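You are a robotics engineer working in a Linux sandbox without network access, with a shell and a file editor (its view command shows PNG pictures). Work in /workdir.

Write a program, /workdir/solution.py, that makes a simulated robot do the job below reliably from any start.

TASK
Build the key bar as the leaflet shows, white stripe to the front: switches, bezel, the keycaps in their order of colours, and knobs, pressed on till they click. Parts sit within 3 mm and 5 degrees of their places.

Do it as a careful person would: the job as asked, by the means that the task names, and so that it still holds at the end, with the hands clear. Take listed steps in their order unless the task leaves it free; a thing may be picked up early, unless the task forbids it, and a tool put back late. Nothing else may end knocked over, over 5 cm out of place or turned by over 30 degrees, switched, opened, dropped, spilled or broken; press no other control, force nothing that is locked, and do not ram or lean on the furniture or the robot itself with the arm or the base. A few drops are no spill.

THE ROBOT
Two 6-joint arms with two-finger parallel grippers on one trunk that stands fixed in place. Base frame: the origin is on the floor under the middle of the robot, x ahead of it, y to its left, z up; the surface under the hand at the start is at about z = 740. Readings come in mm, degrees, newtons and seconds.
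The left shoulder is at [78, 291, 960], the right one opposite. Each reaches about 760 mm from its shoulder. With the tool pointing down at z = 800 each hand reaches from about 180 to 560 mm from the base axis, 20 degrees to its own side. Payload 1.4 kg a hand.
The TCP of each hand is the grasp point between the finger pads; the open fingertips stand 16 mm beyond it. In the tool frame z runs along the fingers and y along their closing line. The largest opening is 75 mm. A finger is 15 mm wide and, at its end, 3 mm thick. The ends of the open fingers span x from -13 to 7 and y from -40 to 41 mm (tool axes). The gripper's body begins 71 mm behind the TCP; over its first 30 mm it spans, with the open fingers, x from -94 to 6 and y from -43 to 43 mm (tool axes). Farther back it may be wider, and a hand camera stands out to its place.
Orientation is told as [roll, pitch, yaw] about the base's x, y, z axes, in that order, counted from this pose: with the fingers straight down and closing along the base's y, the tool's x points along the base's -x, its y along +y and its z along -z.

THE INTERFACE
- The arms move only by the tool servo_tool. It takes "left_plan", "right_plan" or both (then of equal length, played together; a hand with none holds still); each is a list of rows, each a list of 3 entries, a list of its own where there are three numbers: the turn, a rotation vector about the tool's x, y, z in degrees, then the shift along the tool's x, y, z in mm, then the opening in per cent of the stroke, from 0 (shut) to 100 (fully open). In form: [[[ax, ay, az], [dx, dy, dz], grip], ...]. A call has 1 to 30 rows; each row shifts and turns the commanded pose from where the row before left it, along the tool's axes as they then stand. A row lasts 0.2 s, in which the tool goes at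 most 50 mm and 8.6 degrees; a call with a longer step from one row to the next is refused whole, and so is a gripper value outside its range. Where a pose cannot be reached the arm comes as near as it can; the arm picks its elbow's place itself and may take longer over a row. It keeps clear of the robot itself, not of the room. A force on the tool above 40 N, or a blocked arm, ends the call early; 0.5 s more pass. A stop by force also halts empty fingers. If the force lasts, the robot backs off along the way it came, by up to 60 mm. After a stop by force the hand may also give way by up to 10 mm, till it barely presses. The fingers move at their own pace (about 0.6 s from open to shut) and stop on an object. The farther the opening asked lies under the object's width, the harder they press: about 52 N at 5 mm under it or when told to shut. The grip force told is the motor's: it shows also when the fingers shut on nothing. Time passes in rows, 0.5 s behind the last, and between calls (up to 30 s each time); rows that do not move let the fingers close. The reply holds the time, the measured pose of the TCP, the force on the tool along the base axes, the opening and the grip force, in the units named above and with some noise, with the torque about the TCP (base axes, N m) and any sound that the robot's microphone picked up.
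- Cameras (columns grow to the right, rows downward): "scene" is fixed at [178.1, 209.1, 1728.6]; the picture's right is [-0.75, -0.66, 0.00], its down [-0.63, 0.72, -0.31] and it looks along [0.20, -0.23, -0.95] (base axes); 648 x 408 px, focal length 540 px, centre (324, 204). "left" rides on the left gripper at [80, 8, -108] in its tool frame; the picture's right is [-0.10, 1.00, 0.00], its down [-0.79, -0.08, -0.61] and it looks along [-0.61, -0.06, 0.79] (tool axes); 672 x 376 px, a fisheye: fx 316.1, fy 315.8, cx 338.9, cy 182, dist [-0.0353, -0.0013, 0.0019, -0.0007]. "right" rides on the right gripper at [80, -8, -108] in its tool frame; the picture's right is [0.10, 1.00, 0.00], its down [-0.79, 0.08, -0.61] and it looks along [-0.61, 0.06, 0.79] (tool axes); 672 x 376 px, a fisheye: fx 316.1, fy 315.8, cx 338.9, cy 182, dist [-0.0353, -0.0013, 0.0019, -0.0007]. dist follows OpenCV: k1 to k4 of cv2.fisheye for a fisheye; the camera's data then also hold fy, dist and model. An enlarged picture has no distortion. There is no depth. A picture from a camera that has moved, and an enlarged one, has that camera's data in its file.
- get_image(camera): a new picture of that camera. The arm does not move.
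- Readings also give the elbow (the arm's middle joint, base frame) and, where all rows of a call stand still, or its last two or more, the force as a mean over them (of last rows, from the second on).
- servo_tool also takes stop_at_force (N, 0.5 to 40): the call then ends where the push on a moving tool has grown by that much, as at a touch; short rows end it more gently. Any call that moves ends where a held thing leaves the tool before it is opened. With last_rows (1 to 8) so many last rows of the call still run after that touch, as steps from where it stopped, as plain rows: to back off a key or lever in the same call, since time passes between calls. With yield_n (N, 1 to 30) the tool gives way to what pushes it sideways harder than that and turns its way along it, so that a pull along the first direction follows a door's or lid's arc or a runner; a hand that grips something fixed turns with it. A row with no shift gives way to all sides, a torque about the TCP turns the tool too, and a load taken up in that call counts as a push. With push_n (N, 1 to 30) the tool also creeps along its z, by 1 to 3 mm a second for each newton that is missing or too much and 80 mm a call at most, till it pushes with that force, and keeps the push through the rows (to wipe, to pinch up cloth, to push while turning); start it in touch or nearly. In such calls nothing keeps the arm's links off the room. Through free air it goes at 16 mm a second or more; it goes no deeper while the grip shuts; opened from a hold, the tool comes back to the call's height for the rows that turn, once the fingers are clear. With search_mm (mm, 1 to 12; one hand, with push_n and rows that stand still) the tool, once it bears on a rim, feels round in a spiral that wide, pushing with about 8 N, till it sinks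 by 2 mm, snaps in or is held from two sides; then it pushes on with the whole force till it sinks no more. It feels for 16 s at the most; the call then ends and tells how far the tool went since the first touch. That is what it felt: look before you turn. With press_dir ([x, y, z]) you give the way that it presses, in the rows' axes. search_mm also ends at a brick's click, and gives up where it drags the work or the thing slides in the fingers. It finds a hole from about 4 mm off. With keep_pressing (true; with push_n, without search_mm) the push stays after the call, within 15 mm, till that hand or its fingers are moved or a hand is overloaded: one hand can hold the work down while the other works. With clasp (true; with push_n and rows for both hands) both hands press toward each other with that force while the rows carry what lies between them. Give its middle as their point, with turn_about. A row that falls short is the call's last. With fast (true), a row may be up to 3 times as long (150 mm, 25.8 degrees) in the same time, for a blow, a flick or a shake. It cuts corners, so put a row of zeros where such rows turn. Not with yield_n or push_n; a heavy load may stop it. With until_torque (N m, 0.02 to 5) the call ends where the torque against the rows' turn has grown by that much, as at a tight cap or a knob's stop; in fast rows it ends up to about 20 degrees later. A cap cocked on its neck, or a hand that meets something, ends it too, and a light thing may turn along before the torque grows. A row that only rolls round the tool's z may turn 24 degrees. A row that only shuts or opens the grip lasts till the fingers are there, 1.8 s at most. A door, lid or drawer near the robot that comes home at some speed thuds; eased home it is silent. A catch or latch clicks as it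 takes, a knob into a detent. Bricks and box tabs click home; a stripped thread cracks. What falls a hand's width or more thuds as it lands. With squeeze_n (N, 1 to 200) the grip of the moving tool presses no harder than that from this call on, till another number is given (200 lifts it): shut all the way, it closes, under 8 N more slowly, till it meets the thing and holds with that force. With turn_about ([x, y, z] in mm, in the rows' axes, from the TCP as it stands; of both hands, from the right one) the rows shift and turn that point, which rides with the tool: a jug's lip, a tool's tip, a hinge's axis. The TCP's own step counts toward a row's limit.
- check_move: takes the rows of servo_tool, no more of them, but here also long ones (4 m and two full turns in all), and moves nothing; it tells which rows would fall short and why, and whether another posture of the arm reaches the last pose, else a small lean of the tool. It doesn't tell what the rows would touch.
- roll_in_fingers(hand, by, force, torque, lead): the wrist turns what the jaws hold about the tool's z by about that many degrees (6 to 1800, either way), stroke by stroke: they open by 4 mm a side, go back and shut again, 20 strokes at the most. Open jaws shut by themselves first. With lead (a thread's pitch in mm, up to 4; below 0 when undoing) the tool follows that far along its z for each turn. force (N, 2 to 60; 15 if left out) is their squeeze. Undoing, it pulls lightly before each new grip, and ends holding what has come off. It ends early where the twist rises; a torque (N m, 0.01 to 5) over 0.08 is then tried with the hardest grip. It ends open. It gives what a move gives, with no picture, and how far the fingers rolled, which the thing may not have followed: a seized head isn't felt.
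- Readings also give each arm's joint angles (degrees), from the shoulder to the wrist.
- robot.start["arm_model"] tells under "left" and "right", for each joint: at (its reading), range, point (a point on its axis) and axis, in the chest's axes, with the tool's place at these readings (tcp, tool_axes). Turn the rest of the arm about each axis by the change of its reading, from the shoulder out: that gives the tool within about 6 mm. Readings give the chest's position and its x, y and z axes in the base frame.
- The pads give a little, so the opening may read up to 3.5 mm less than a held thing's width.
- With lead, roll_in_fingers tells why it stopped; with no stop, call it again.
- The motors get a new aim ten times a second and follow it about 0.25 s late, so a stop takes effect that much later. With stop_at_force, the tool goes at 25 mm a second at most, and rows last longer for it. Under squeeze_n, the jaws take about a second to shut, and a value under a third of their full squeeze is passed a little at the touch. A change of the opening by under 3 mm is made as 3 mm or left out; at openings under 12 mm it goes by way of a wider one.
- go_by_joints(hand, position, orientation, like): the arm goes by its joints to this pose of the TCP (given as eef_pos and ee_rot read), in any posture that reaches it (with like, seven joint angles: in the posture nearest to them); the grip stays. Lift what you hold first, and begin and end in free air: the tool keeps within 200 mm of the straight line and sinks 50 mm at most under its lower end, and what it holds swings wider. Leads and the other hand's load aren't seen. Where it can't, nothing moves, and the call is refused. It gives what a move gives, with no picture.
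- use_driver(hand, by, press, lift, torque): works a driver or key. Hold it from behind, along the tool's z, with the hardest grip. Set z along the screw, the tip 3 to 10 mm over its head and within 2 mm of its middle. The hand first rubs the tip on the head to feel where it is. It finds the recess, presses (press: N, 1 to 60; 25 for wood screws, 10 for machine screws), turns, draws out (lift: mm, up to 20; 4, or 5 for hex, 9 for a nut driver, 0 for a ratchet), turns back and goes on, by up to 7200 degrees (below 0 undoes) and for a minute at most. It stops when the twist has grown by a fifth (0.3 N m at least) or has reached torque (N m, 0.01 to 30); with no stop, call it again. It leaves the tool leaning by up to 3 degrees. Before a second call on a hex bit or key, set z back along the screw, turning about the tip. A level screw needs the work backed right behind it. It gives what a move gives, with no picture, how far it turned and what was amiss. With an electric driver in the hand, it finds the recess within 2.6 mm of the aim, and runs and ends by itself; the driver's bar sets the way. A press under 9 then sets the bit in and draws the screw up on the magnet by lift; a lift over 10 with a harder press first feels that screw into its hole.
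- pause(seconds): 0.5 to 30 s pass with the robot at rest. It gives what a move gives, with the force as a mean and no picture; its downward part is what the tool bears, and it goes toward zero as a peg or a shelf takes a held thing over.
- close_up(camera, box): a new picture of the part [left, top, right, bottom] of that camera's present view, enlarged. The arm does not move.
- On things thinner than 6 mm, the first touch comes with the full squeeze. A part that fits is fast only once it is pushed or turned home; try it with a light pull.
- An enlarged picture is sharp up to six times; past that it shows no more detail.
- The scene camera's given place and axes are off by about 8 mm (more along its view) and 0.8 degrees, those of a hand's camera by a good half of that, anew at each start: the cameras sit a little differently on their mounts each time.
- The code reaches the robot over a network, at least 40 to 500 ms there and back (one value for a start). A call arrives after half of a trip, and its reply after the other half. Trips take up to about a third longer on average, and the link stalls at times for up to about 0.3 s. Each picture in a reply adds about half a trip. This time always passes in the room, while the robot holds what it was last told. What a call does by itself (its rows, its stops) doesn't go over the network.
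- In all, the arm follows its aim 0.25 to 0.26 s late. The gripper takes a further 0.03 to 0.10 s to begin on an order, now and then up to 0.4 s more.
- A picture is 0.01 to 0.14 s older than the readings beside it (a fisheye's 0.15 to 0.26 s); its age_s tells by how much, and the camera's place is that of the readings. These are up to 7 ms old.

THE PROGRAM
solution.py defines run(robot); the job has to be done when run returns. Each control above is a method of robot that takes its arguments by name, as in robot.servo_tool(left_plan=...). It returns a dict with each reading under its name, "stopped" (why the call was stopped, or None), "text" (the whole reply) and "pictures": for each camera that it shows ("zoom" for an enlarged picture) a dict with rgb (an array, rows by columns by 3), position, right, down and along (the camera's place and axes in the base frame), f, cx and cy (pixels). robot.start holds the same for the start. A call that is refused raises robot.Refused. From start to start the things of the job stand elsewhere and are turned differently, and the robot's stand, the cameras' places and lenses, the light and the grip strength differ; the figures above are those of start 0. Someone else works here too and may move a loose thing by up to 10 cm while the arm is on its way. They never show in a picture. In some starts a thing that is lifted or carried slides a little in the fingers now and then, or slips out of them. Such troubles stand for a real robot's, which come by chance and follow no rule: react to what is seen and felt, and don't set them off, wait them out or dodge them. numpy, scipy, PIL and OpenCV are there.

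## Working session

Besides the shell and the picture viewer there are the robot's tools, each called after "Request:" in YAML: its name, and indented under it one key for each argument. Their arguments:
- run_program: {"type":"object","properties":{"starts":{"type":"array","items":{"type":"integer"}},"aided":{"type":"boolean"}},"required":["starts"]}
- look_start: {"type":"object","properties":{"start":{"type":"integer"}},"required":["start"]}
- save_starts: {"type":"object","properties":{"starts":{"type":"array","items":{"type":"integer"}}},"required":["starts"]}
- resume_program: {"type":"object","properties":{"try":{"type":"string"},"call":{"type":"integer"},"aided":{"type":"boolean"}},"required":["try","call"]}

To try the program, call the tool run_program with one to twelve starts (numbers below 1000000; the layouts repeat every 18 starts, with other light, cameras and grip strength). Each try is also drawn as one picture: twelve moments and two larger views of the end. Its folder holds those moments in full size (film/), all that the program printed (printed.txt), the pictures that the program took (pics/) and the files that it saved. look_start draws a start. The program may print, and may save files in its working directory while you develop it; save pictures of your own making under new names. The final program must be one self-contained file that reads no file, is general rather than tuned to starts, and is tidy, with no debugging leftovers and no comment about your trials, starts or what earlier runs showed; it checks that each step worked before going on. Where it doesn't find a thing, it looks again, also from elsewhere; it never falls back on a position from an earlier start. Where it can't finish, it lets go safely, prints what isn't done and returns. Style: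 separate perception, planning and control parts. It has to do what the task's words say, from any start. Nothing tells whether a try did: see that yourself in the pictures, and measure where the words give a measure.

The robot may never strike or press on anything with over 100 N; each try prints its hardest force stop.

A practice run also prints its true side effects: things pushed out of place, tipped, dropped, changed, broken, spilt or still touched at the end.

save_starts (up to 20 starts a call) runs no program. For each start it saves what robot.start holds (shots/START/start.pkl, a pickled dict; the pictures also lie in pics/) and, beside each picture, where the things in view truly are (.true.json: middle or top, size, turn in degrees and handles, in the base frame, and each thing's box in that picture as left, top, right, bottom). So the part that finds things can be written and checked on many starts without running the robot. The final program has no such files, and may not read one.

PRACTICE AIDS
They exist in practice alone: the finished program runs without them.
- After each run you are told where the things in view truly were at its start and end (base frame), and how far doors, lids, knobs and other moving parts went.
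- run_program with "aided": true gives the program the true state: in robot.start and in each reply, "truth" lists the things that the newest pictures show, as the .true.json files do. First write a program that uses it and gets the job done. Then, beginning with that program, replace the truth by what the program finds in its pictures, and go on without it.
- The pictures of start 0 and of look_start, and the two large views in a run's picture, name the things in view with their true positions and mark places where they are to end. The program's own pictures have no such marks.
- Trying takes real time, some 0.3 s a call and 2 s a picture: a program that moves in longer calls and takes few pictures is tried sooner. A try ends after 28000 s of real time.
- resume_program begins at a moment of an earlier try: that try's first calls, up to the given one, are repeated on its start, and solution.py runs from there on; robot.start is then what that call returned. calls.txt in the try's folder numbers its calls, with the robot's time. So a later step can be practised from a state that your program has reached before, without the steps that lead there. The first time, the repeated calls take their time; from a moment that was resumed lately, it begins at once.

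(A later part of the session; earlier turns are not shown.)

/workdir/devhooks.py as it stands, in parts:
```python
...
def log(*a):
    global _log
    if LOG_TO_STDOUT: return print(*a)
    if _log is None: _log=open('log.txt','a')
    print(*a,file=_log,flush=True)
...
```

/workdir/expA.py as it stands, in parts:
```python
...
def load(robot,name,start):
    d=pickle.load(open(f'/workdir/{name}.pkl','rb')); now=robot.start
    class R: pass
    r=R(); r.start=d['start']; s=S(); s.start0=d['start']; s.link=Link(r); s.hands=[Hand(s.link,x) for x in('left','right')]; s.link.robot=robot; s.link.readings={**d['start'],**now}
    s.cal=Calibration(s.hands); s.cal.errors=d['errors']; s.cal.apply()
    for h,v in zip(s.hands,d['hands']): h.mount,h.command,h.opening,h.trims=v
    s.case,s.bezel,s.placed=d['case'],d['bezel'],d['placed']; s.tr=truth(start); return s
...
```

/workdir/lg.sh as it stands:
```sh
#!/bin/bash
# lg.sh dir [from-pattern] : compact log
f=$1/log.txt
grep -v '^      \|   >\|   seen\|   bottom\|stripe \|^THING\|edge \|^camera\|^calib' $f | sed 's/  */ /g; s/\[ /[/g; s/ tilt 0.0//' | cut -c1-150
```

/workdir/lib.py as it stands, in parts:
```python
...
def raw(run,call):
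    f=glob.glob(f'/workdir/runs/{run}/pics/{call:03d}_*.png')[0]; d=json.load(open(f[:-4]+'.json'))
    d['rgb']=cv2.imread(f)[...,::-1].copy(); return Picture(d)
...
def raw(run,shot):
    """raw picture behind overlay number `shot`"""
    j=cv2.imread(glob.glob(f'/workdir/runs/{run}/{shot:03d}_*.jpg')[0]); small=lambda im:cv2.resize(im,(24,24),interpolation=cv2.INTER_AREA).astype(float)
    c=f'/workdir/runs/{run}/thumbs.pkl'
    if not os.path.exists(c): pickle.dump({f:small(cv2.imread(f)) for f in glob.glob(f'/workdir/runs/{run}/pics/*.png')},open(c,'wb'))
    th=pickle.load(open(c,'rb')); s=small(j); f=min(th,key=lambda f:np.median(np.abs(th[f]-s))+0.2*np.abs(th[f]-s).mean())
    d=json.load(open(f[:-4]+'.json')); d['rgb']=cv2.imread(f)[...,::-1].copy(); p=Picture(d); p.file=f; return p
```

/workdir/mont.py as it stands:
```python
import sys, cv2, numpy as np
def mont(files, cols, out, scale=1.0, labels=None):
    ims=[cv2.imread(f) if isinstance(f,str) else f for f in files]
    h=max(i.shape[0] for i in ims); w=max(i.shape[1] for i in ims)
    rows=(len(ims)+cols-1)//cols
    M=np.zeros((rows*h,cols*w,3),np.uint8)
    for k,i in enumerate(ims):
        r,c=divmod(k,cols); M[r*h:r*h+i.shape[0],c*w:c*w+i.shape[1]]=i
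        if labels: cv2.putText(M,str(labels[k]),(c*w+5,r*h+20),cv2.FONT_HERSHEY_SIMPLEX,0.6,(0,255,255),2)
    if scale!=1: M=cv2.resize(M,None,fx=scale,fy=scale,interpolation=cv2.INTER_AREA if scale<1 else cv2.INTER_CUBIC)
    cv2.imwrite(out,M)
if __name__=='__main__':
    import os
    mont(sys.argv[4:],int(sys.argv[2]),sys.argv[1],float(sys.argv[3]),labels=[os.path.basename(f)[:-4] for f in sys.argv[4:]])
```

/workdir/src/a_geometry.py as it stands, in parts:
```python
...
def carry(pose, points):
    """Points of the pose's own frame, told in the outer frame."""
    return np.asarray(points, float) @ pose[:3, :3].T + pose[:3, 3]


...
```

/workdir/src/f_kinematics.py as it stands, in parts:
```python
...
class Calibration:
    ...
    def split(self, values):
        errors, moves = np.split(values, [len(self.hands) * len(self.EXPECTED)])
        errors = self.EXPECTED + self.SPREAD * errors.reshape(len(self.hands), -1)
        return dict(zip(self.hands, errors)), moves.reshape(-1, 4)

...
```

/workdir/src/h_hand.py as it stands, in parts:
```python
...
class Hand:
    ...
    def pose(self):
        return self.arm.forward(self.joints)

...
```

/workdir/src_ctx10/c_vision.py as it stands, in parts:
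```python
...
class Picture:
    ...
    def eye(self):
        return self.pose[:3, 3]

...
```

```bash
cd /workdir && ./lg.sh runs/047_start41 | grep -n "" | sed -n 156,300p | cut -c1-170; grep -n -i "stop\|bump" runs/047_start41/log.txt | head
```

```text
156: inspect switch [-0.36 0.06 0.75 0.27 0.17 0.23] 0.9 128 bar 0.91
157:SEAT 5 switch 331.8
158:PLAN 6.2 stage [467.85 305.46 745.81] yaw 75.0 tilt 12.0
159:TAKE switch [521.54 148.57 747.84] yaw -103.1 tilt 78.1 left x 0 tilt 30 joints [24.59 62.4 62.85 56.38 119.84 91.51]
160: located switch [-0.45 -1.55 0.08 3.29 0.56 -0.61] 0.82 126
161: located switch [-1.09 -1.11 -0.29 -2.42 0.95 0.03] 0.95 140
162: pick miss [0.29 1.46 4.53 -0.58 -0.22 0.4 ]
163: located switch [0.79 -0.97 0.14 -0.18 -0.17 -0.08] 0.95 140
164: pick miss [-0.13 1.32 2.3 -0.58 -0.22 0.28]
165: located switch [-0.84 0.7 -0.55 0.15 0.38 0.08] 0.95 138
166: pick miss [0.58 0.86 -0.48 -0.45 0.11 0.1 ]
167: hoist short 1.0
168: held [-0.6 -0.12 -0.41 -0.15 0.48 0.13] 1.0 84 
169: held [-0.6 -0.07 -0.56 0.2 0.64 -0.01] 1.0 84 
170: held [-0.61 -0.07 -0.51 0.2 0.69 0.02] 1.0 84 
171: set down [-0.81 0.51 10.59 -0.23 0.93 -0.34] 10.2
172: held [-0.61 -0.07 -0.52 0.22 0.71 0.02] 1.0 84 
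173: set down [0.77 -0.15 10.49 -0.41 0.24 -0.19] 8.7
174: held [-0.61 -0.07 -0.52 0.21 0.71 -0. ] 1.0 84 
175: set down [-0.58 0.57 11.51 -0.42 0.23 -0.21] 0.1
176: held [-0.61 -0.07 -0.52 0.2 0.71 0. ] 1.0 84 
177: set down [1.94 -0.68 10.99 -0.37 0.38 -0.38] 10.0
178: held [-0.61 -0.07 -0.52 0.19 0.66 -0.01] 1.0 84 
179: set down [0.44 -0.19 10.79 -0.16 0.72 -0.18] 9.8
180: held [-0.61 -0.06 -0.52 0.23 0.7 -0.04] 1.0 84 
181: set down [0.57 -0.43 10.62 -0.15 0.84 -0.56] 10.0
182:SETBACK the switch did not come down on the table
183:work spot [408.16 28.98 760. ] yaw -89.9 10.7 stay 10.7
184:SEAT 5 switch 487.5
185:PLAN 0.4 last [408.22 -18.64 760. ] yaw -179.9
186:TAKE switch [461.93 305.44 744.6 ] yaw -106.0 left x 0 tilt 0 joints [1.32 52.53 81.24 47.08 90.21 -14.7 ]
187: located switch [-0.66 -2.44 0.65 0.35 0.81 -0.61] 0.73 113
188: located switch [-0.37 0.09 -0.6 0.08 -0.52 0.48] 0.77 118
189: pick miss [-2.37 0.61 -1.11 0.24 -0.04 -0.34]
190: located switch [0.93 0.34 0.5 -0.22 -0.14 -0.44] 0.76 114
191: pick miss [-0.95 -0.39 -1.5 0.22 -0.14 -0.1 ]
192: located switch [-0.34 0.33 -0.3 -0. 0.08 0.08] 0.75 111
193: pick miss [0.16 -0.43 0.1 0.22 -0.14 -0.08]
194: hoist short 3.6
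195: held [-0.34 -1.62 1.03 -2.7 -0.61 0.36] 0.86 76 SLID
196: rivals [0.56 0.74 0.89 0.82]
197: located case [0.06 0.49 -0.01 0.11 -0.01 -0.24] 0.82 656
198: held [-0. -0.07 0.09 -0.18 -0.13 0.02] 0.85 76 
199: bar 0.93 213 SIGHT [2.09 -2.55 44.93 0.07 -0.17 -0.32] F 0.9
200: held [-0.02 0.09 0.04 0.57 0.1 -0.48] 0.68 61 
201: bar 0.9 277 SIGHT [1.92 -2.69 6.95 0.18 -0.94 -0.71] F 5.6
202: farther 1.71
203: aim [0. 0.]
204: held [-0.03 0.14 0.04 0.93 0.19 -0.44] 0.66 58 
205: bar 0.84 290 SIGHT [1.01 -0.5 5.16 -0.15 -0.88 -0.31] F 6.0
206: farther 1.85
207: aim [-0.25 0. ]
208: held [-0.02 0.19 0. 1.17 0.25 -0.26] 0.77 52 
209: bar 0.91 313 SIGHT [-0.16 0.04 1.58 -0.28 -1.12 0.1 ] F 1.2
210: inspect switch [-0.48 0.03 0.89 -0.32 0.35 -0.35] 0.98 142 bar 0.98
211:SEAT 6 bezel 527.9
212:PLAN 7.3 stage [512. 306. 740.] yaw 0.0
213:TAKE bezel [670.45 189.06 752.6 ] yaw -98.0 left x -80.3 tilt 40 joints [2.46 66.17 59.48 15.35 86.57 -4.39]
214: located bezel [1.19 0.9 0.27 -0.34 -0.11 -0.06] 0.97 670
215: located bezel [-1.34 -1.43 0.84 -0.02 0.17 -0.09] 0.96 514
216: pick miss [0.29 1.73 -1.82 -0.5 -0.15 0.15]
217: hoist short 10.3
218: held [-0.06 -0.03 0.15 0.64 0.3 0.02] 0.84 408 
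219: held [-0.03 -0.02 0.18 0.72 0.31 -0.07] 0.94 454 
220: held [-0.05 0.06 0.31 0.23 0.35 -0.02] 0.77 376 
221: set down [-4.22 0.16 1.66 -0.56 0.35 -0.05] 4.3
222: held [-0.05 0.06 0.31 0.21 0.35 -0.01] 0.72 352 
223: set down [-2.56 1.81 1.75 -0.59 0.42 0.12] 4.0
224: touch down [-2.56 1.81 1.75 -0.59 0.42 0.12] 4.0
225: located bezel [-0.98 -0.81 0.63 0.39 0.18 0.18] 0.98 674
226:PLAN 0.0 last [408.89 30.25 759.53] yaw -90.0 tilt 0.4
227:TAKE bezel [509.24 308.19 740. ] yaw 0.3 left x 0 tilt 0 joints [-0.59 64.81 58.52 57.52 90.23 -0.28]
228: located bezel [-3.45 -3.78 -0.4 0.39 0.34 -0.31] 0.93 669
229: located bezel [0.3 0.85 -0.13 0.52 0.04 0.03] 0.89 591
230: pick miss [0.22 -0.69 -0.69 0.18 -0.16 -0.43]
231: hoist short 5.6
232: held [-0.03 0.05 0.09 0.26 -0. 0.3 ] 0.92 560 
233: rivals [0.5 0.65 0.73 0.64]
234: located case [0.19 -2.08 1.73 0.16 -0.07 -0.12] 0.78 874
235: held [0.06 0.05 0.14 -0.37 0.22 0.07] 0.81 491 
236: bar 0.83 844 SIGHT [-2.02 -61.72 37.82 -0.77 0.33 -0.25] F -1.1
237: held [0.25 0.05 0.14 0.13 0.69 0.01] 0.89 547 
238: bar 0.71 512 SIGHT [-0.42 0.7 15.45 0.41 -0.08 -0.06] F 3.0
239: held [0.31 0.05 0.16 0.35 0.99 0.01] 0.95 554 
240: bar 0.74 567 SIGHT [-0.45 -0.5 1.28 0.32 0.4 0.02] F -0.8
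241: held [0.25 0.05 0.16 0.31 0.97 0.01] 0.94 556 
242: bar 0.73 555 SIGHT [-0.37 -0.51 0.68 0.31 0.27 0.06] F 3.0
243: inspect bezel [-0.23 -0.44 0.17 0.43 0.41 0.03] 0.95 666 bar 0.72
244:SEAT 7 red keycap 578.5
245:PLAN 0.0 last [409.26 78.06 767.04] yaw -90.1 tilt 0.2
246:TAKE red keycap [421.21 196.92 740. ] yaw 59.4 left x 0 tilt 0 joints [10.02 42.95 101.06 36.87 90.07 69.46]
247: located red keycap [1.34 -0.71 -1.04 0.03 -0.18 0.01] 1.0 83
248: located red keycap [-0.29 -1.29 -0. -0.42 -0.01 -0.25] 1.0 89
249: pick miss [-0.17 0.55 0.66 -0.3 -0.1 0.18]
250: hoist short 1.6
251: held [-0.35 -0.05 0.14 0.53 -0.04 -0.32] 0.98 43 
252: rivals [0.29 0.51 0.54 0.4 ]
253: located case [0.24 -1.37 0.39 0.17 0.14 -0.08] 0.78 744
254: held [-0.42 -0.05 0.22 0.56 -0.13 -0.26] 0.87 39 
255: bar 0.67 439 SIGHT [-3.75 -4.84 39.69 -0.25 0.21 -0.23] F -0.9
256: held [-0.47 -0.07 0.29 0.38 -0.02 -0.29] 0.97 43 
257: bar 0.61 337 SIGHT [0.45 0.34 0.57 -0.11 -0.04 -0.48] F 4.5
258: inspect red keycap [0.03 0.33 0.35 -0.18 -1.39 -0.45] 1.0 83 bar 0.67
259:SEAT 8 orange keycap 610.1
260:PLAN 4.1 last [409.53 57.93 766.63] yaw 0.3 tilt 0.1
261:TAKE orange keycap [585.82 -204.65 740. ] yaw -96.5 right x 0 tilt 20 joints [11.22 64.23 60.03 37.93 96.33 16.59]
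262: located orange keycap [4.08 3.47 -2.35 0.25 0.25 0.19] 1.0 101
263: located orange keycap [0.66 -1.37 0.97 0.27 0.84 0.06] 0.94 78
264: pick miss [3.43 1.89 2.04 0.68 -0.7 0.1 ]
265: located orange keycap [-0.93 -0.49 -0.64 0.08 0.4 -0.03] 0.94 75
266: pick miss [1.41 1.46 -0.02 0.79 -0.5 0.16]
267: hoist short 3.8
268: held [-0.02 0.36 0.92 -0.15 -0.5 0.82] 0.93 56 
269: rivals [0.76 0.92 0.96 0.61]
270: located case [-4.18 3.7 1.33 0.53 0.51 0.21] 0.75 772
271: held [0.04 -0.32 -0.03 0.3 -1.38 0.71] 0.58 34 
272: bar 0.89 304 SIGHT [6.23 1.98 36.1 1.71 -0.37 -0.31] F 0.1
273: held [0.03 0.26 0.85 -0.83 -0.73 0.29] 0.68 39 
274: bar 0.66 269 SIGHT [-1.11 1.44 4.8 0.37 -0.97 0.38] F 0.9
275: farther 1.06
276: aim [0. 0.]
277: held [0. 0.25 1.05 0.3 -0.65 0.35] 0.94 54 
278: bar 0.66 298 SIGHT [-0.39 0.27 1.13 1.36 0.75 0.42] F 0.9
279: inspect orange keycap [0.4 0.1 0.43 1.3 -0.77 0.92] 0.96 92 bar 0.78
280:SEAT 9 yellow keycap 646.1
281:PLAN 0.0 last [405.83 41.71 766.6 ] yaw 90.4 tilt 1.7
282:TAKE yellow keycap [488.1 109.27 740. ] yaw -135.1 left x 0 tilt 0 joints [19.43 62.9 62.13 55.85 89.93 64.3 ]
283: located yellow keycap [1.47 -2.18 -0.93 -0.08 -0.17 0.16] 1.0 83
284: located yellow keycap [0.38 0.88 0.27 -0.37 0.07 -0.17] 0.94 84
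285: pick miss [-0.58 -0.68 1.42 -0.29 -0.02 0.02]
286: hoist short 3.2
287: held [0.26 0.05 0.1 0.15 0.05 0.07] 0.94 34 
288:SETBACK the left arm stopped in row 8 (left hand): the held thing left the tool; the commanded pose is now the measured one
289:work spot [411.26 28.95 760. ] yaw -89.8 4.4 stay 4.4
290:SEAT 9 yellow keycap 755.1
291: rivals [0.52 0.75 0.68 0.39]
292: located case [-3.3 0.48 0.28 0.32 0.49 -0.35] 0.8 802
293: hue yellow keycap 0.3 0 9
294: inspect yellow keycap [0.36 -1.25 3.48 -0.99 0.08 0.47] 0.0 0 bar 0.7
295:PLAN 0.0 last [408.05 38.92 766.93] yaw 179.8 tilt 0.6
296:TAKE yellow keycap [467.97 89.09 740. ] yaw -159.6 left x 0 tilt 0 joints [31.07 64.86 58.16 57.81 89.75 -38.57]
297: located yellow keycap [-0.9 3.51 -1.57 -0.26 0.1 0.28] 1.0 82
298: located yellow keycap [-0.3 -0.89 0.7 0.29 0.3 -0.28] 0.98 87
299: pick miss [0.72 -1.02 -0.26 -0.18 0.07 0.05]
300: hoist short 4.6
717:      369.9 l n9 [452.  308.3 766.8] F [-1. -0. -1.] w 14.5 ['stopped in row 8 (left hand): the force on the tool passed its limit at 40 N (the readings are from after the stop); the commanded pose is now the measured one']
741:      388.2 l n21 [451.  308.6 766.9] F [ 1. -2.  2.] w 14.5 ["stopped in row 20 (left hand): the force on the tool changed by as much as was asked; the commanded pose now lies on the row's line, as far along as the tool got"]
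1119:      663.7 l n25 [459.1  99.8 821.6] F [ 0. -0. -0.] w 0.5 ['stopped in row 8 (left hand): the held thing left the tool; the commanded pose is now the measured one']
1120:SETBACK the left arm stopped in row 8 (left hand): the held thing left the tool; the commanded pose is now the measured one
```

```bash
cd /workdir && sed -n 690,760p runs/047_start41/log.txt | cut -c1-190; ls runs/047_start41 | grep -v pkl | sed -n 1,200p | tr '\n' ' ' | cut -c1-3000
```

```text
   located switch [ 0.79 -0.97  0.14 -0.18 -0.17 -0.08] 0.95 140
   > 188_locate
   pick miss [-0.13  1.32  2.3  -0.58 -0.22  0.28]
      351.1 l n10 [513.1 150.3 757.5] F [-2.  0.  0.] w 27.6 
      trim [-0.75  1.29 -1.03] [ 0.51 -0.86 -2.78]
   located switch [-0.84  0.7  -0.55  0.15  0.38  0.08] 0.95 138
   > 189_locate
   pick miss [ 0.58  0.86 -0.48 -0.45  0.11  0.1 ]
      352.9 l n2 [513.  150.9 757.3] F [ 0. -1.  0.] w 14.5 
      354.1 l n3 [511.1 152.5 788.1] F [ 0. -0. -1.] w 14.5 
   hoist short 1.0
   held [-0.6  -0.12 -0.41 -0.15  0.48  0.13] 1.0 84 
   > 190_held
      361.0 l n30 [450.5 307.8 811.3] F [ 1. -0.  0.] w 14.5 
      362.2 l n3 [451.  308.  784.2] F [ 0. -0.  0.] w 14.5 
   held [-0.6  -0.07 -0.56  0.2   0.64 -0.01] 1.0 84 
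   > 191_held
      364.9 l n9 [452.  308.1 765.8] F [-4.  2. 10.] w 14.5 
      trim [-0.81  0.52 -1.  ] [ 0.4  -0.26  0.5 ]
   held [-0.61 -0.07 -0.51  0.2   0.69  0.02] 1.0 84 
   > 192_held
   set down [-0.81  0.51 10.59 -0.23  0.93 -0.34] 10.2
      367.5 l n9 [453.5 307.5 765.6] F [-4.  1.  9.] w 14.5 
      trim [ 0.78 -0.15 -0.  ] [ 0.01 -0.18  0.5 ]
   held [-0.61 -0.07 -0.52  0.22  0.71  0.02] 1.0 84 
   > 193_held
   set down [ 0.77 -0.15 10.49 -0.41  0.24 -0.19] 8.7
      369.9 l n9 [452.  308.3 766.8] F [-1. -0. -1.] w 14.5 ['stopped in row 8 (left hand): the force on the tool passed its limit at 40 N (the readings are from after the stop); the command
      370.7 l n1 [452.1 308.2 766.6] F [0. 0. 0.] w 14.5 
   held [-0.61 -0.07 -0.52  0.21  0.71 -0.  ] 1.0 84 
   > 194_held
   set down [-0.58  0.57 11.51 -0.42  0.23 -0.21] 0.1
      373.4 l n9 [454.7 307.  766.1] F [-3.  1. 10.] w 14.5 
      trim [ 1.93 -0.7  -1.  ] [-0.95  0.17  1.  ]
   held [-0.61 -0.07 -0.52  0.2   0.71  0.  ] 1.0 84 
   > 195_held
   set down [ 1.94 -0.68 10.99 -0.37  0.38 -0.38] 10.0
      376.1 l n9 [453.3 307.4 766. ] F [-3.  1. 10.] w 14.5 
      trim [ 0.43 -0.2  -1.  ] [-1.17  0.27  1.5 ]
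   held [-0.61 -0.07 -0.52  0.19  0.66 -0.01] 1.0 84 
   > 196_held
   set down [ 0.44 -0.19 10.79 -0.16  0.72 -0.18] 9.8
      378.7 l n9 [453.4 307.2 765.8] F [-4.  1. 10.] w 14.5 
      trim [ 0.57 -0.43 -1.  ] [-1.45  0.48  2.  ]
   held [-0.61 -0.06 -0.52  0.23  0.7  -0.04] 1.0 84 
   > 197_held
   set down [ 0.57 -0.43 10.62 -0.15  0.84 -0.56] 10.0
SETBACK the switch did not come down on the table
      380.1 l n3 [452.8 307.7 793.1] F [ 0.  0. -0.] w 14.5 
      381.5 l n3 [452.2 308.1 821. ] F [-1.  0. -2.] w 14.5 
      382.9 l n3 [452.5 308.3 849.3] F [-0.  0. -1.] w 14.5 
      388.2 l n21 [451.  308.6 766.9] F [ 1. -2.  2.] w 14.5 ["stopped in row 20 (left hand): the force on the tool changed by as much as was asked; the commanded pose now lies on the row's 
      389.5 l n2 [451.3 308.3 767. ] F [ 1. -1.  0.] w 24.6 
      390.7 l n3 [449.  309.4 802.1] F [-1.  1. -1.] w 24.6 
      394.7 l n17 [292.7 263.1 978.3] F [1. 1. 0.] w 0.0 
   > 198_view
   seen [416.75  20.75] 740.0 case -> case 0.93 1175 1
   > 199_seen
   stripe -1.0 0.36 47.22046 30.925095 0.7707443475168795
   seen [ 586.25 -199.  ] 740.0 orange keycap -> orange keycap 1.0 63 1
   > 200_seen
   seen [ 401.34 -140.03] 740.0 green keycap -> green keycap 1.0 90 1
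   > 201_seen
   seen [ 499.25 -133.75] 740.0 blue keycap -> blue keycap 1.0 86 1
   > 202_seen
   seen [488.75 108.5 ] 740.0 yellow keycap -> yellow keycap 1.0 94 0
   > 203_seen
   seen [462.5  305.75] 740.0 switch -> switch 0.86 129 3
   > 204_seen
      399.0 l n5 [ 304.2  145.9 1004. ] F [-2.  0. -1.] w 0.0 
   > 205_view
001_view.jpg 002_seen.jpg 003_seen.jpg 004_seen.jpg 005_seen.jpg 006_seen.jpg 007_seen.jpg 008_seen.jpg 009_seen.jpg 010_seen.jpg 011_view.jpg 012_seen.jpg 013_seen.jpg 014_seen.jpg 015_seen.jpg 016_seen.jpg 017_seen.jpg 018_seen.jpg 019_seen.jpg 020_seen.jpg 021_seen.jpg 022_seen.jpg 023_seen.jpg 024_seen.jpg 025_seen.jpg 026_seen.jpg 027_seen.jpg 028_view.jpg 029_seen.jpg 030_seen.jpg 031_seen.jpg 032_seen.jpg 033_seen.jpg 034_view.jpg 035_seen.jpg 036_seen.jpg 037_seen.jpg 038_seen.jpg 039_seen.jpg 040_seen.jpg 041_view.jpg 042_seen.jpg 043_seen.jpg 044_seen.jpg 045_seen.jpg 046_seen.jpg 047_seen.jpg 048_view.jpg 049_seen.jpg 050_seen.jpg 051_seen.jpg 052_seen.jpg 053_seen.jpg 054_view.jpg 055_seen.jpg 056_seen.jpg 057_seen.jpg 058_seen.jpg 059_seen.jpg 060_seen.jpg 061_view.jpg 062_seen.jpg 063_seen.jpg 064_seen.jpg 065_seen.jpg 066_seen.jpg 067_seen.jpg 068_seen.jpg 069_seen.jpg 070_seen.jpg 071_seen.jpg 072_seen.jpg 073_seen.jpg 074_seen.jpg 075_seen.jpg 076_view.jpg 077_seen.jpg 078_seen.jpg 079_seen.jpg 080_seen.jpg 081_seen.jpg 082_seen.jpg 083_view.jpg 084_seen.jpg 085_seen.jpg 086_seen.jpg 087_seen.jpg 088_seen.jpg 089_seen.jpg 090_view.jpg 091_seen.jpg 092_seen.jpg 093_seen.jpg 094_view.jpg 095_seen.jpg 096_seen.jpg 097_scene.png 099_locate.jpg 100_locate.jpg 101_locate.jpg 102_held.jpg 103_held.jpg 104_held.jpg 105_locate.jpg 106_locate.jpg 107_locate.jpg 108_held.jpg 109_held.jpg 110_held.jpg 111_locate.jpg 112_locate.jpg 113_locate.jpg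 114_locate.jpg 115_locate.jpg 116_held.jpg 117_held.jpg 118_held.jpg 119_locate.jpg 120_locate.jpg 121_locate.jpg 122_held.jpg 123_held.jpg 124_held.jpg 125_locate.jpg 126_locate.jpg 127_locate.jpg 128_held.jpg 129_locate.jpg 130_held.jpg 131_sight.jpg 132_held.jpg 133_sight.jpg 134_held.jpg 135_sight.jpg 136_held.jpg 137_sight.jpg 138_inspect.jpg 139_locate.jpg 140_locate.jpg 141_held.jpg 142_locate.jpg 143_held.jpg 144_sight.jpg 145_held.jpg 146_sight.jpg 147_held.jpg 148_sight.jpg 149_inspect.jpg 150_locate.jpg 151_locate.jpg 152_locate.jpg 153_held.jpg 154_locate.jpg 155_held.jpg 156_sight.jpg 157_held.jpg 158_sight.jpg 159_held.jpg 160_sight.jpg 161_inspect.jpg 162_locate.jpg 163_locate.jpg 164_held.jpg 165_locate.jpg 166_held.jpg 167_sight.jpg 168_held.jpg 169_sight.jpg 170_held.jpg 171_sight.jpg 172_held.jpg 173_sight.jpg 174_inspect.jpg 175_locate.jpg 176_locate.jpg 177_held.jpg 178_locate.jpg 179_held.jpg 180_sight.jpg 181_held.jpg 182_sight.jpg 183_held.jpg 184_sight.jpg 185_inspect.jpg 186_locate.jpg 187_locate.jpg 188_locate.jpg 189_locate.jpg 190_held.jpg 191_held.jpg 192_held.jpg 193_held.jpg 194_held.jpg 195_held.jpg 196_held.jpg 197_held.jpg 198_view.jpg 199_seen.jpg 200_seen.jpg 201_seen.jpg 
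```

```bash
cd /workdir && python3 mont.py view/m.png 3 0.7 runs/047_start41/189_locate.jpg runs/047_start41/192_held.jpg runs/047_start41/198_view.jpg runs/047_start41/097_scene.png runs/047_start41/204_seen.jpg runs/047_start41/205_view.jpg; ls runs/047_start41/film
```

```text
00_0s.png
01_37s.png
02_76s.png
03_138s.png
04_202s.png
05_278s.png
06_388s.png
07_536s.png
08_704s.png
09_880s.png
10_1033s.png
11_1205s.png
```

View /workdir/view/m.png

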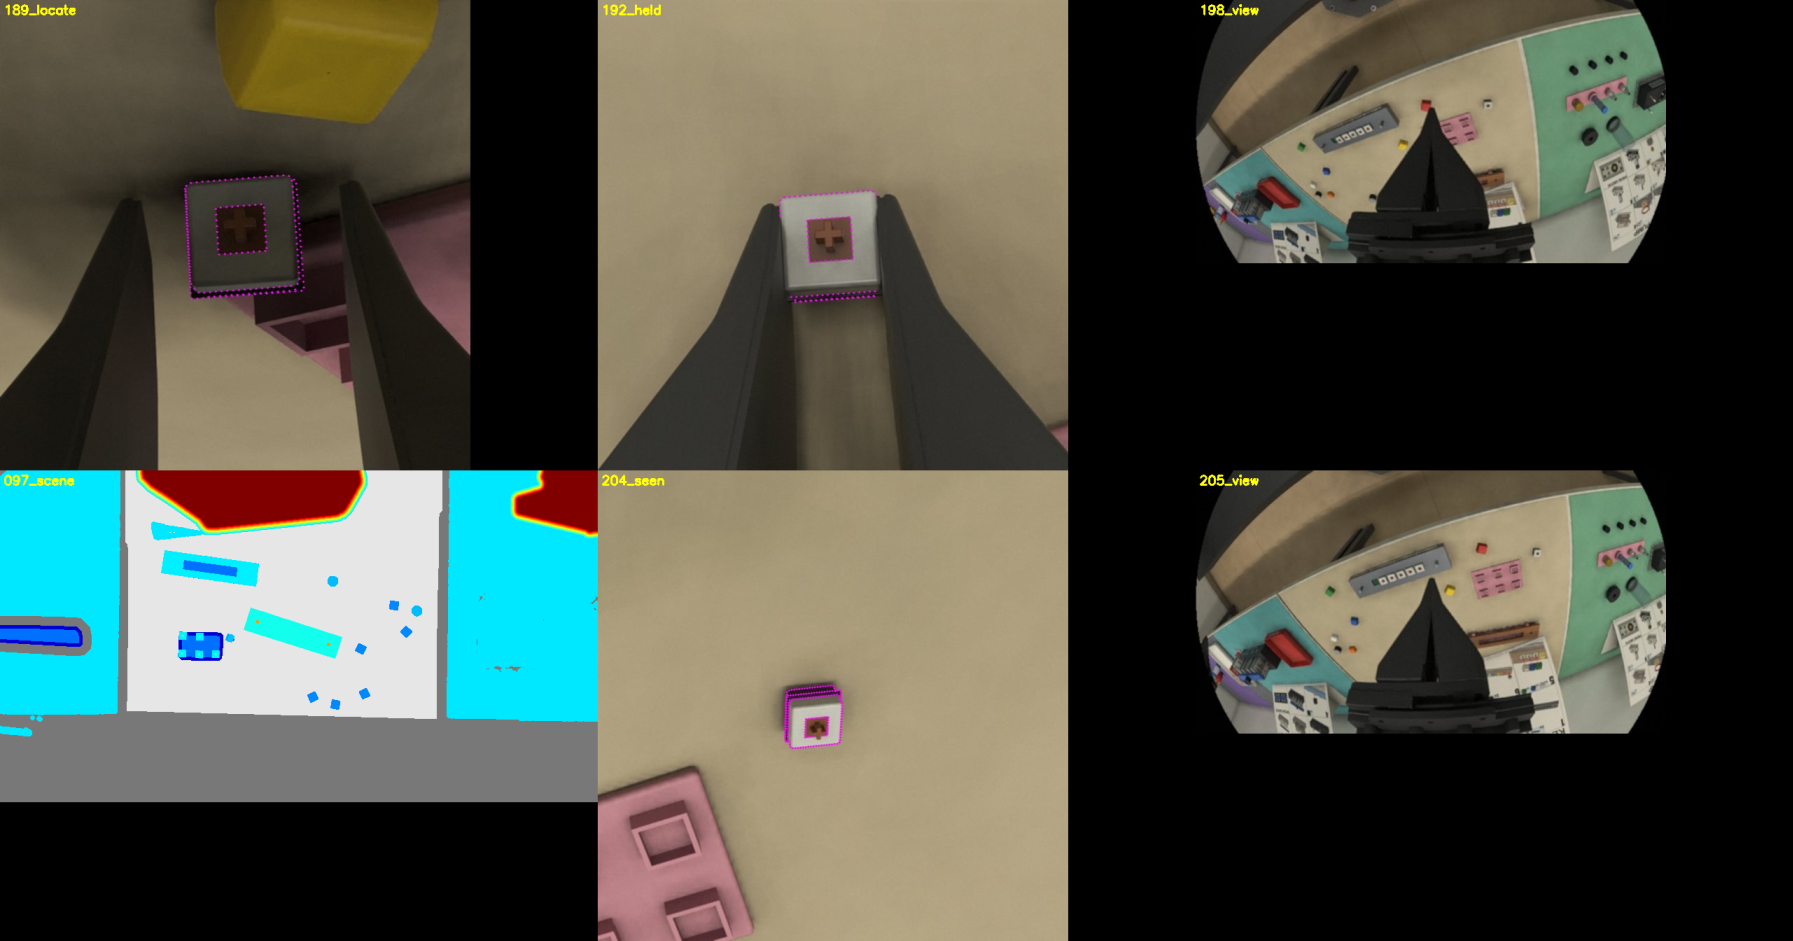

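View /workdir/runs/047_start41/film/06_388s.png

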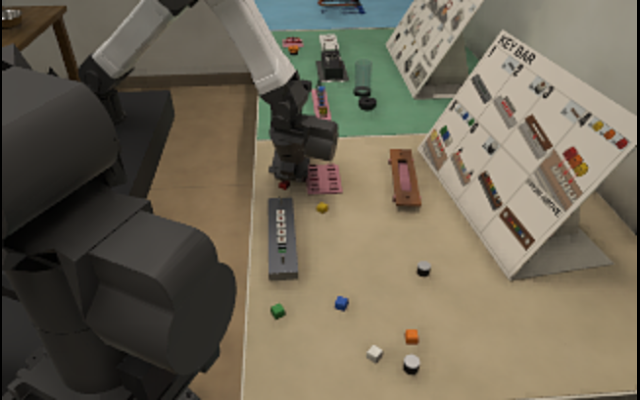

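```bash
cd /workdir && ls runs/047_start41 | grep -v jpg | tr '\n' ' '; grep -n "" runs/047_start41/calls.txt | sed -n '255,275p' | cut -c1-260; cat devhooks.py | head -70
```

```text
001_view.pkl 011_view.pkl 017_seen.pkl 018_seen.pkl 019_seen.pkl 020_seen.pkl 021_seen.pkl 025_seen.pkl 028_view.pkl 033_seen.pkl 034_view.pkl 041_view.pkl 048_view.pkl 053_seen.pkl 054_view.pkl 061_view.pkl 068_seen.pkl 069_seen.pkl 070_seen.pkl 071_seen.pkl 076_view.pkl 081_seen.pkl 083_view.pkl 090_view.pkl 093_seen.pkl 094_view.pkl 097_scene.png 098_scene.pkl 143_held.pkl 198_view.pkl 205_view.pkl 212_seen.pkl 213_seen.pkl 214_seen.pkl 215_seen.pkl 217_view.pkl 218_view.pkl 222_view.pkl 225_seen.pkl 226_view.pkl 227_view.pkl 228_seen.pkl 229_seen.pkl 232_view.pkl 235_view.pkl 237_view.pkl 238_view.pkl 240_view.pkl 241_scene.png 242_scene.pkl 247_held.pkl 292_held.pkl 302_view.pkl 307_seen.pkl 308_seen.pkl 309_view.pkl 313_seen.pkl 314_view.pkl 316_view.pkl 318_view.pkl 320_view.pkl 321_view.pkl 323_seen.pkl 326_view.pkl 327_seen.pkl 328_seen.pkl 332_view.pkl 333_view.pkl 334_view.pkl 337_view.pkl 339_scene.png 340_scene.pkl 354_locate.pkl 355_locate.pkl 356_view.pkl 360_view.pkl 363_seen.pkl 364_seen.pkl 367_view.pkl 372_view.pkl 374_view.pkl 375_seen.pkl 377_view.pkl 378_seen.pkl 380_view.pkl 381_seen.pkl 382_seen.pkl 383_seen.pkl 384_view.pkl 386_view.pkl 387_view.pkl 388_view.pkl 390_seen.pkl 391_view.pkl 392_scene.png 393_scene.pkl 411_held.pkl 438_held.pkl 454_locate.pkl 455_held.pkl 457_held.pkl 458_held.pkl calibration.pkl calls.txt film film.png log.txt pics printed.txt solution.py 255:255 314.1 s close_up
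256:256 315.8 s servo_tool
257:257 317.0 s servo_tool
258:258 317.1 s close_up
259:259 320.2 s servo_tool
260:260 320.3 s close_up
261:261 320.7 s close_up
262:262 323.5 s servo_tool
263:263 323.6 s close_up
264:264 326.6 s servo_tool
265:265 326.7 s close_up
266:266 328.3 s servo_tool
267:267 329.3 s servo_tool
268:268 330.5 s servo_tool
269:269 331.8 s servo_tool
270:270 331.9 s close_up
271:271 342.2 s servo_tool
272:272 342.3 s close_up
273:273 345.2 s servo_tool
274:274 345.3 s close_up
275:275 348.2 s servo_tool
import pickle as _pickle, time as _time
import numpy as np, cv2
np.set_printoptions(precision=2,suppress=True,linewidth=250)
_log=None; _N=[0]; LOG_TO_STDOUT=False; SHOTS=True
def log(*a):
    global _log
    if LOG_TO_STDOUT: return print(*a)
    if _log is None: _log=open('log.txt','a')
    print(*a,file=_log,flush=True)
def draw(pic,items,bl=()):
    im=pic.rgb[...,::-1].copy()
    for shape,pose in items:
        e=visible_edges(pic,shape,pose,bl,most=250)
        if not len(e): continue
        for p in e.in_picture(pic,pose)[0]: cv2.circle(im,(int(p[0]*16-8),int(p[1]*16-8)),14,(255,0,255),-1,cv2.LINE_AA,4)
    return im
def keep(name,p,**k): _pickle.dump(dict(rgb=p.rgb,f=p.focal,c=p.centre,dist=p.distortion,pose=p.pose,**k),open(name+'.pkl','wb'))
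def shot(tag,p,items=(),bl=(),full=False,**k):
    if not SHOTS: return
    _N[0]+=1; name=f'{_N[0]:03d}_{tag}'; log('   >',name)
    cv2.imwrite(name+'.jpg',draw(p,items,bl),[1,85])
    if full:
        if 'patch' in k: q=k['patch']; k['patch']=(q.pose,q.size,q.support,[c.name for c in q.kinds])
        keep(name,p,blockers=[(s.solids,T) for s,T in bl],poses=[T for _,T in items],**k)
def P(T): return f'{T[:3,3]} yaw {heading(T):.1f} tilt {tilt_of(T):.1f}'
def log_call(name,a,r):
    if name!='servo_tool': return
    side='left' if 'left_plan' in a else 'right'
    extra=[l for l in r['text'].split('\n') if l and not l.startswith(('left_','right_','chest','time_s','left joints allow','right joints allow','stops so far'))]
    log(f"      {r['time_s']:.1f} {side[0]} n{len(a[side+'_plan'])}",np.array(r[side+'_eef_pos']),'F',np.array(r.get(side+'_mean force',r[side+'_force'])).round(0),'w',r[side+'_gripper_width'],extra or '')
def draw_scene(scene):
    h=scene.heights(); im=cv2.applyColorMap(np.clip((h-740)*5,0,255).astype(np.uint8),cv2.COLORMAP_JET); im[(h<741)&scene.ground]=230; im[(h<741)&~scene.ground]=120
    return im[::-1,::-1].copy()
def log_scene(scene):
    for t in scene.things: log('THING',t.kind.name,P(t.pose),t.support)
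    if SHOTS:
        _N[0]+=1; cv2.imwrite(f'{_N[0]:03d}_scene.png',draw_scene(scene))
def save_scene(scene,hands):
    _N[0]+=1
    _pickle.dump(dict(things=[(t.kind.name,t.pose,t.support) for t in scene.things],fixtures=scene.fixtures.astype(np.float16),ground=scene.ground,cal=[(h.offsets,h.arm.footing) for h in hands]),open(f'{_N[0]:03d}_scene.pkl','wb'))
def save_calibration(c):
    _pickle.dump(dict(views=[(v.hand.side,v.read_joints) for v in c.views],marks=[(k.name,T) for k,T in c.marks.items()],rows=(c.view_index,c.mark_index,c.seen,c.weights)),open('calibration.pkl','wb'))
try: Job.SETBACKS_PER_STEP=5
except NameError: pass
def log_trouble(t):
    if not isinstance(t,Setback):
        import traceback; log('TRACEBACK',traceback.format_exc())
```

```bash
cd /workdir && ls runs/047_start41/pics | wc -l; ls runs/047_start41/pics | sed -n '330,345p'; cat lib.py | head -70; cat plan_test.py | head -50
```

```text
800
346_zoom.png
347_zoom.json
347_zoom.png
348_zoom.json
348_zoom.png
349_zoom.json
349_zoom.png
351_left.json
351_left.png
352_zoom.json
352_zoom.png
353_zoom.json
353_zoom.png
354_zoom.json
354_zoom.png
355_zoom.json
import pickle, sys, time, os, json, glob
exec(open('/workdir/devhooks.py').read())
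for _f in sorted(glob.glob('/workdir/src/*.py')):
    exec(compile(open(_f).read(),_f,'exec'))
np.set_printoptions(precision=2,suppress=True,linewidth=170)
def back(name):
    d=pickle.load(open(name+'.pkl','rb')); T=d['pose']
    p=Picture(dict(rgb=d['rgb'],f=d['f'][0],fy=d['f'][1],cx=d['c'][0],cy=d['c'][1],dist=d['dist'],position=T[:3,3],right=T[:3,0],down=T[:3,1],along=T[:3,2])); p.d=d; return p
def truth(start):
    out=[]
    for f in sorted(glob.glob(f'/workdir/shots/{start%18}/pics/*.true.json')):
        d=json.load(open(f)); d=d if isinstance(d,list) else d['things']
        for t in d:
            if not any(t['name']==o['name'] and t['centre']==o['centre'] for o in out): out.append(t)
    return out
def true_pose(t):
    z=dict(case=760,bezel=753,switch=752,keycap=740,knob=740)[t['name'].split()[-1]]
    return make_pose((*t['centre'][:2],z),(0,0,t['yaw']))
def raw(run,call):
    f=glob.glob(f'/workdir/runs/{run}/pics/{call:03d}_*.png')[0]; d=json.load(open(f[:-4]+'.json'))
    d['rgb']=cv2.imread(f)[...,::-1].copy(); return Picture(d)
def overlay(p,items,bl=(),most=900):
    im=p.rgb[...,::-1].copy()
    for shape,pose in items:
        e=visible_edges(p,shape,pose,bl,most=most)
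        for q in e.in_picture(p,pose)[0]: cv2.circle(im,(int(q[0]*16-8),int(q[1]*16-8)),12,(255,0,255),-1,cv2.LINE_AA,4)
    return im
def raw(run,shot):
    """raw picture behind overlay number `shot`"""
    j=cv2.imread(glob.glob(f'/workdir/runs/{run}/{shot:03d}_*.jpg')[0]); small=lambda im:cv2.resize(im,(24,24),interpolation=cv2.INTER_AREA).astype(float)
    c=f'/workdir/runs/{run}/thumbs.pkl'
    if not os.path.exists(c): pickle.dump({f:small(cv2.imread(f)) for f in glob.glob(f'/workdir/runs/{run}/pics/*.png')},open(c,'wb'))
    th=pickle.load(open(c,'rb')); s=small(j); f=min(th,key=lambda f:np.median(np.abs(th[f]-s))+0.2*np.abs(th[f]-s).mean())
    d=json.load(open(f[:-4]+'.json')); d['rgb']=cv2.imread(f)[...,::-1].copy(); p=Picture(d); p.file=f; return p
exec(open('/workdir/lib.py').read())
LOG_TO_STDOUT=True; SHOTS=False
KINDS={k.name:k for k in [CASE,BEZEL,SWITCH,KNOB,*CAPS.values()]}
class FakeRobot: pass
def load_scene(path):
    d=pickle.load(open(path,'rb')); n=int(path.split('start')[1].split('/')[0])%18
    r=FakeRobot(); r.start=pickle.load(open(f'/workdir/shots/{n}/start.pkl','rb'))
    hands=[Hand(Link(r),s) for s in ('left','right')]
    for h,(o,f) in zip(hands,d['cal']): h.offsets,h.arm.footing=o,f
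    sc=Scene.__new__(Scene); sc.fixtures=d['fixtures'].astype(np.float32); sc.ground=d['ground']; sc.loose=[]
    for name,T,sup in d['things']:
        k=KINDS[name]
        if k is SWITCH and tilt_of(T)<20 and sup==740: sup=HOLDER; T=T.copy(); T[2,3]=HOLDER-0.3; T[:2,3]-=(8,0)
        t=Thing(k,k.shape_on(sup) if tilt_of(T)<25 else k.shape,T,sup)
        if k is CASE: sc.bar=t
        else: sc.loose.append(t)
    return hands,sc
def say(thing,m):
    g=m.grip
    print(f'  {thing.kind.name:14s}',P(thing.pose),g.hand.side,'x',g.hold.x,'tilt',g.tilt,'roll',g.hand.arm.joints_for(thing.frame@g.pose)[5].round(),'cost',round(m.cost,1),'LAST' if m.last else 'stage',P(m.goal))
def put(thing,goal):
    thing.shape=thing.shape if thing.kind is CASE else thing.kind.shape
    thing.pose,thing.support=goal,TABLE
    if tilt_of(goal)<30: thing.pose=shift(*thing.middle[:2],TABLE)@turn(z=heading(thing.frame))@lying(thing.shape)
def fetch(pl,thing,place):
    for enough in (Planner.REGRIP,20,20,20,20,np.inf):
        m=pl.move_for(thing,place,enough); say(thing,m)
        if m.last: return m
        put(thing,m.goal)
    raise Setback('never')
def dry(path):
    hands,sc=load_scene(path); pl=Planner(hands,sc,[]); t0=time.time()
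    spot=pl.work_spot(SEATS); print(' t',round(time.time()-t0,1))
    if spot is not None:
        for thing,b in pl.in_the_way(spot[None]).items():
            if b[0]: m=pl.move_aside(thing,spot); say(thing,m); put(thing,m.goal)
        put(sc.bar,fetch(pl,sc.bar,spot).goal)
    for i,seat in enumerate(SEATS):
        place=sc.bar.pose@seat.pose
        thing=pl.handiest(seat.kind,place); fetch(pl,thing,place); sc.loose.remove(thing); sc.bar.shape=bar_shape(SEATS[:i+1])
    print(' t',round(time.time()-t0,1))
if __name__=='__main__':
    for p in sys.argv[1:]:
        print(p)
        try: dry(p)
        except Setback as e: print('SETBACK',e)
```

```bash
cd /workdir && cat > t54.py <<'E'
exec(open('/workdir/lib.py').read())
p=raw('047_start41',192); print(p.file, p.pose)
st=pickle.load(open('shots/5/start.pkl','rb'))
# tool from the camera (nominal mount)
mount=np.eye(4); mount[:3,3]=(80,8,-108); mount[:3,0]=(-0.10,1,0); mount[:3,1]=(-0.79,-0.08,-0.61); mount[:3,2]=(-0.61,-0.06,0.79)
T=p.pose@np.linalg.inv(mount); print(T)
for name,pt in dict(tcp=(0,0,0),tip=(0,0,16),b1=(-94,-43,-71),b2=(-94,43,-71),b3=(-94,0,-101),m1=(-94,0,-65),r1=(-85,0,-45),r2=(-85,34,-56),r3=(-85,-34,-56),f=(-36,0,-20)).items(): print(name,carry(T,pt))
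E
python3 t54.py; grep -n "THING" runs/047_start41/log.txt | sed -n '17,32p'
```

```text
/workdir/runs/047_start41/pics/322_zoom.png [[  0.96  -0.27  -0.07 462.  ]
 [ -0.28  -0.96   0.   304.8 ]
 [ -0.07   0.02  -1.   899.6 ]
 [  0.     0.     0.     1.  ]]
[[  0.17   0.98   0.11 452.66]
 [  0.78  -0.2    0.59 308.01]
 [  0.6   -0.01  -0.8  765.3 ]
 [  0.     0.     0.     1.  ]]
tcp [452.66 308.01 765.3 ]
tip [454.39 317.49 752.48]
b1 [387.5  201.15 766.36]
b2 [471.37 184.19 765.3 ]
b3 [426.18 174.9  789.85]
m1 [430.08 196.23 761.02]
r1 [433.73 215.09 750.4 ]
r2 [465.7  201.87 758.79]
r3 [399.38 215.28 759.63]
f [444.54 268.1  759.74]
858:THING red keycap [421.21 196.92 740.  ] yaw 59.4 tilt 0.0 740.0
859:THING yellow keycap [488.1  109.27 740.  ] yaw -135.1 tilt 0.0 740.0
860:THING white keycap [ 530.59 -229.58  740.  ] yaw -133.9 tilt 0.0 740.0
861:THING green keycap [ 396.96 -140.54  740.  ] yaw -66.1 tilt 0.0 740.0
862:THING blue keycap [ 493.97 -133.54  740.  ] yaw -26.8 tilt 0.0 740.0
863:THING orange keycap [ 585.82 -204.65  740.  ] yaw -96.5 tilt 0.0 740.0
864:THING switch [461.93 305.44 744.6 ] yaw -106.0 tilt 0.0 740.0
865:THING knob [644.41 -73.98 740.  ] yaw -142.8 tilt 0.0 740.0
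866:THING bezel [670.45 189.06 752.6 ] yaw -98.0 tilt 0.0 752.6
867:THING knob [ 576.71 -252.04  740.  ] yaw -12.9 tilt 0.0 740.0
868:THING case [408.16  28.98 760.  ] yaw -89.9 tilt 0.0 740.0
1221:THING yellow keycap [467.97  89.09 740.  ] yaw -159.6 tilt 0.0 740.0
1222:THING green keycap [ 398.24 -142.88  740.  ] yaw 23.7 tilt 0.0 740.0
1223:THING blue keycap [ 495.72 -136.19  740.  ] yaw -26.7 tilt 0.0 740.0
1224:THING white keycap [ 531.83 -230.17  740.  ] yaw -134.0 tilt 0.0 740.0
1225:THING knob [644.66 -73.9  740.  ] yaw -154.2 tilt 0.0 740.0
```

```bash
cd /workdir && cat > t55.py <<'E'
import glob,re,numpy as np
for d in sorted(glob.glob('runs/04[347]_start*')):
    L=open(d+'/log.txt').read().split('\n'); out=[]; cur=None
    for i,l in enumerate(L):
        if l.startswith('TAKE'):
            cur=None
            if l.startswith('TAKE switch') and re.search(r'75[123]\.\d* *\]',l):
                m=re.search(r'(left|right) x \S+ tilt (-?\d+)',l); cur=dict(side=m[1][0],tilt=int(m[2]))
        if cur and 'pick miss' in l: cur['z']=float(l.split('[')[1].split()[2])
        if cur and 'z' in cur and re.match(r'\s+\S+ [lr] n[23] ',l):
            w=float(l.split(' w ')[1].split()[0])
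            if w<20: out.append(f"{cur['side']}{cur['tilt']}:{cur['z']:+.1f}/{w}"); cur=None
    print(d[5:],' '.join(out))
E
python3 t55.py; grep -h "^camera" runs/047_start46/log.txt runs/047_start41/log.txt
```

```text
043_start18 l0:+1.1/13.4 l0:+0.2/13.4 l0:-0.0/13.4 l0:+0.3/13.4 l0:+0.3/13.4 l0:-0.1/13.4
043_start19 l0:-1.0/13.5 l0:-0.1/13.5 l0:+0.4/13.5 l0:+0.7/13.5 l0:+0.6/13.5 l0:+0.8/13.5
043_start20 l0:+0.0/13.5 l0:+0.1/13.5 l0:+0.8/13.5 l0:-0.2/13.5 l0:-0.5/13.5 l0:+0.4/13.5
043_start21 l0:+0.3/13.4 l0:+0.9/13.4 l0:-0.3/13.6 l0:+0.9/13.4 l0:-0.3/13.4 l0:-0.3/13.4
043_start22 l0:+0.2/13.4 l0:-0.6/13.4 l0:+0.8/13.4 l0:+0.4/13.4 l0:+0.6/13.4 l0:+1.0/13.4
043_start23 l0:-0.1/13.7 l0:+0.3/13.7 l0:+0.8/13.7 l0:-0.7/13.7 l0:-0.2/13.7 r48:+0.8/14.5
043_start27 l10:-0.8/13.6 l10:-0.8/13.6 l20:-0.9/13.6 l30:+1.3/13.6 r30:-0.5/14.2
043_start30 l0:+1.1/13.4 l0:+0.2/13.6 l0:+1.1/13.6 l0:-0.5/13.6 l0:-0.7/13.4 l10:-0.2/13.4
044_start19 l0:-1.0/14.6 l0:+0.7/13.5 l0:-0.6/14.6 l0:-0.4/13.5 l0:-0.7/13.5 l0:+0.3/13.5
044_start25 l0:+1.0/13.3 l0:-0.0/13.3 l0:+0.2/13.3 l0:+0.6/13.3 l0:-0.4/13.3
044_start26 l0:+0.3/13.3 l0:+0.2/13.3 l0:+0.8/13.3 l0:+0.1/13.3 l0:+0.6/13.3 l0:+0.9/13.3
044_start29 l0:-0.3/13.4 l0:-0.5/13.4 l0:+1.0/13.4 l0:-0.2/13.4 l0:+0.4/13.4 l0:-0.1/13.4
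044_start31 l0:+1.4/13.3 l0:+0.4/13.3 l0:+1.1/13.3 l0:+0.5/13.5 l0:-0.1/13.3
044_start32 l0:-0.6/13.6 l0:-0.9/13.6 l0:+0.4/13.4 r0:-0.3/13.4 l10:+0.1/13.4 r0:+1.3/13.4
044_start33 l0:-0.2/13.5 l0:-0.1/13.5 l0:+0.2/13.5 l0:+0.5/13.8 l0:-0.9/13.5 l0:+1.0/13.8
044_start34 l0:+0.2/13.6 l0:-0.8/13.6 l0:+1.3/13.6 l0:-0.6/13.6 l0:-0.2/13.6 l0:+0.6/13.6
047_start31 l0:-0.5/13.7 l0:+0.6/13.3 l0:-0.1/13.7 l0:-0.3/13.3 l0:+0.1/13.3
047_start35 l0:-0.2/13.5 l0:-0.1/13.5 l0:+0.5/13.5 l0:-0.2/13.5 l0:-1.1/13.5 l0:+0.8/13.5
047_start38 l0:+0.3/13.4 l0:+0.7/13.4 l0:+0.9/13.4 l0:+0.1/13.6 l0:-0.3/13.4 l0:+0.7/13.4
047_start41 l0:-0.5/13.6 l0:+0.3/13.6 l0:-0.3/13.6 l0:-0.7/13.6 l0:+0.6/13.8
047_start42 l0:+0.3/13.5 l0:-0.4/13.5 l0:-0.3/13.5 l0:+0.5/13.5 l0:+0.0/13.5 l10:+0.7/13.5
047_start43 l0:+0.6/13.3 l0:+1.0/13.3 l0:-0.5/13.6 l0:+1.2/13.3 l0:-0.0/13.3
047_start46 l0:+0.2/13.5 l0:+0.6/14.4 l0:+1.0/13.7 l10:-0.7/17.3 l10:+0.2/13.5 l10:+0.6/13.5 l20:-0.6/16.9 l10:-1.1/17.3 l10:+0.6/17.1 l20:-0.9/17.1 l10:+1.0/14.4
047_start48 l0:+1.0/13.5 l0:+1.2/13.7 l0:-0.3/13.7 l0:-0.7/13.7 l30:+0.5/13.7
047_start49 l0:-0.3/13.6 l0:+0.5/13.6 l0:+0.3/13.6 l0:+1.1/13.6 l0:+0.3/13.6
047_start50 l0:-0.8/13.5 l0:-0.7/13.9 l0:-0.5/13.5 r0:+0.4/13.5 l10:+0.2/13.5 r10:-0.1/13.5
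camera left [-9.59  5.71  5.62 -0.07 -0.14 -0.05] 0.8
camera right [-0.7   5.5  -6.91  0.22  0.31 -0.39] 0.66
camera left [-7.67 -1.24  1.63 -0.24 -0.36  0.27] 0.75
camera right [-8.61 -6.36  2.04 -0.12 -0.08  0.32] 0.79
```

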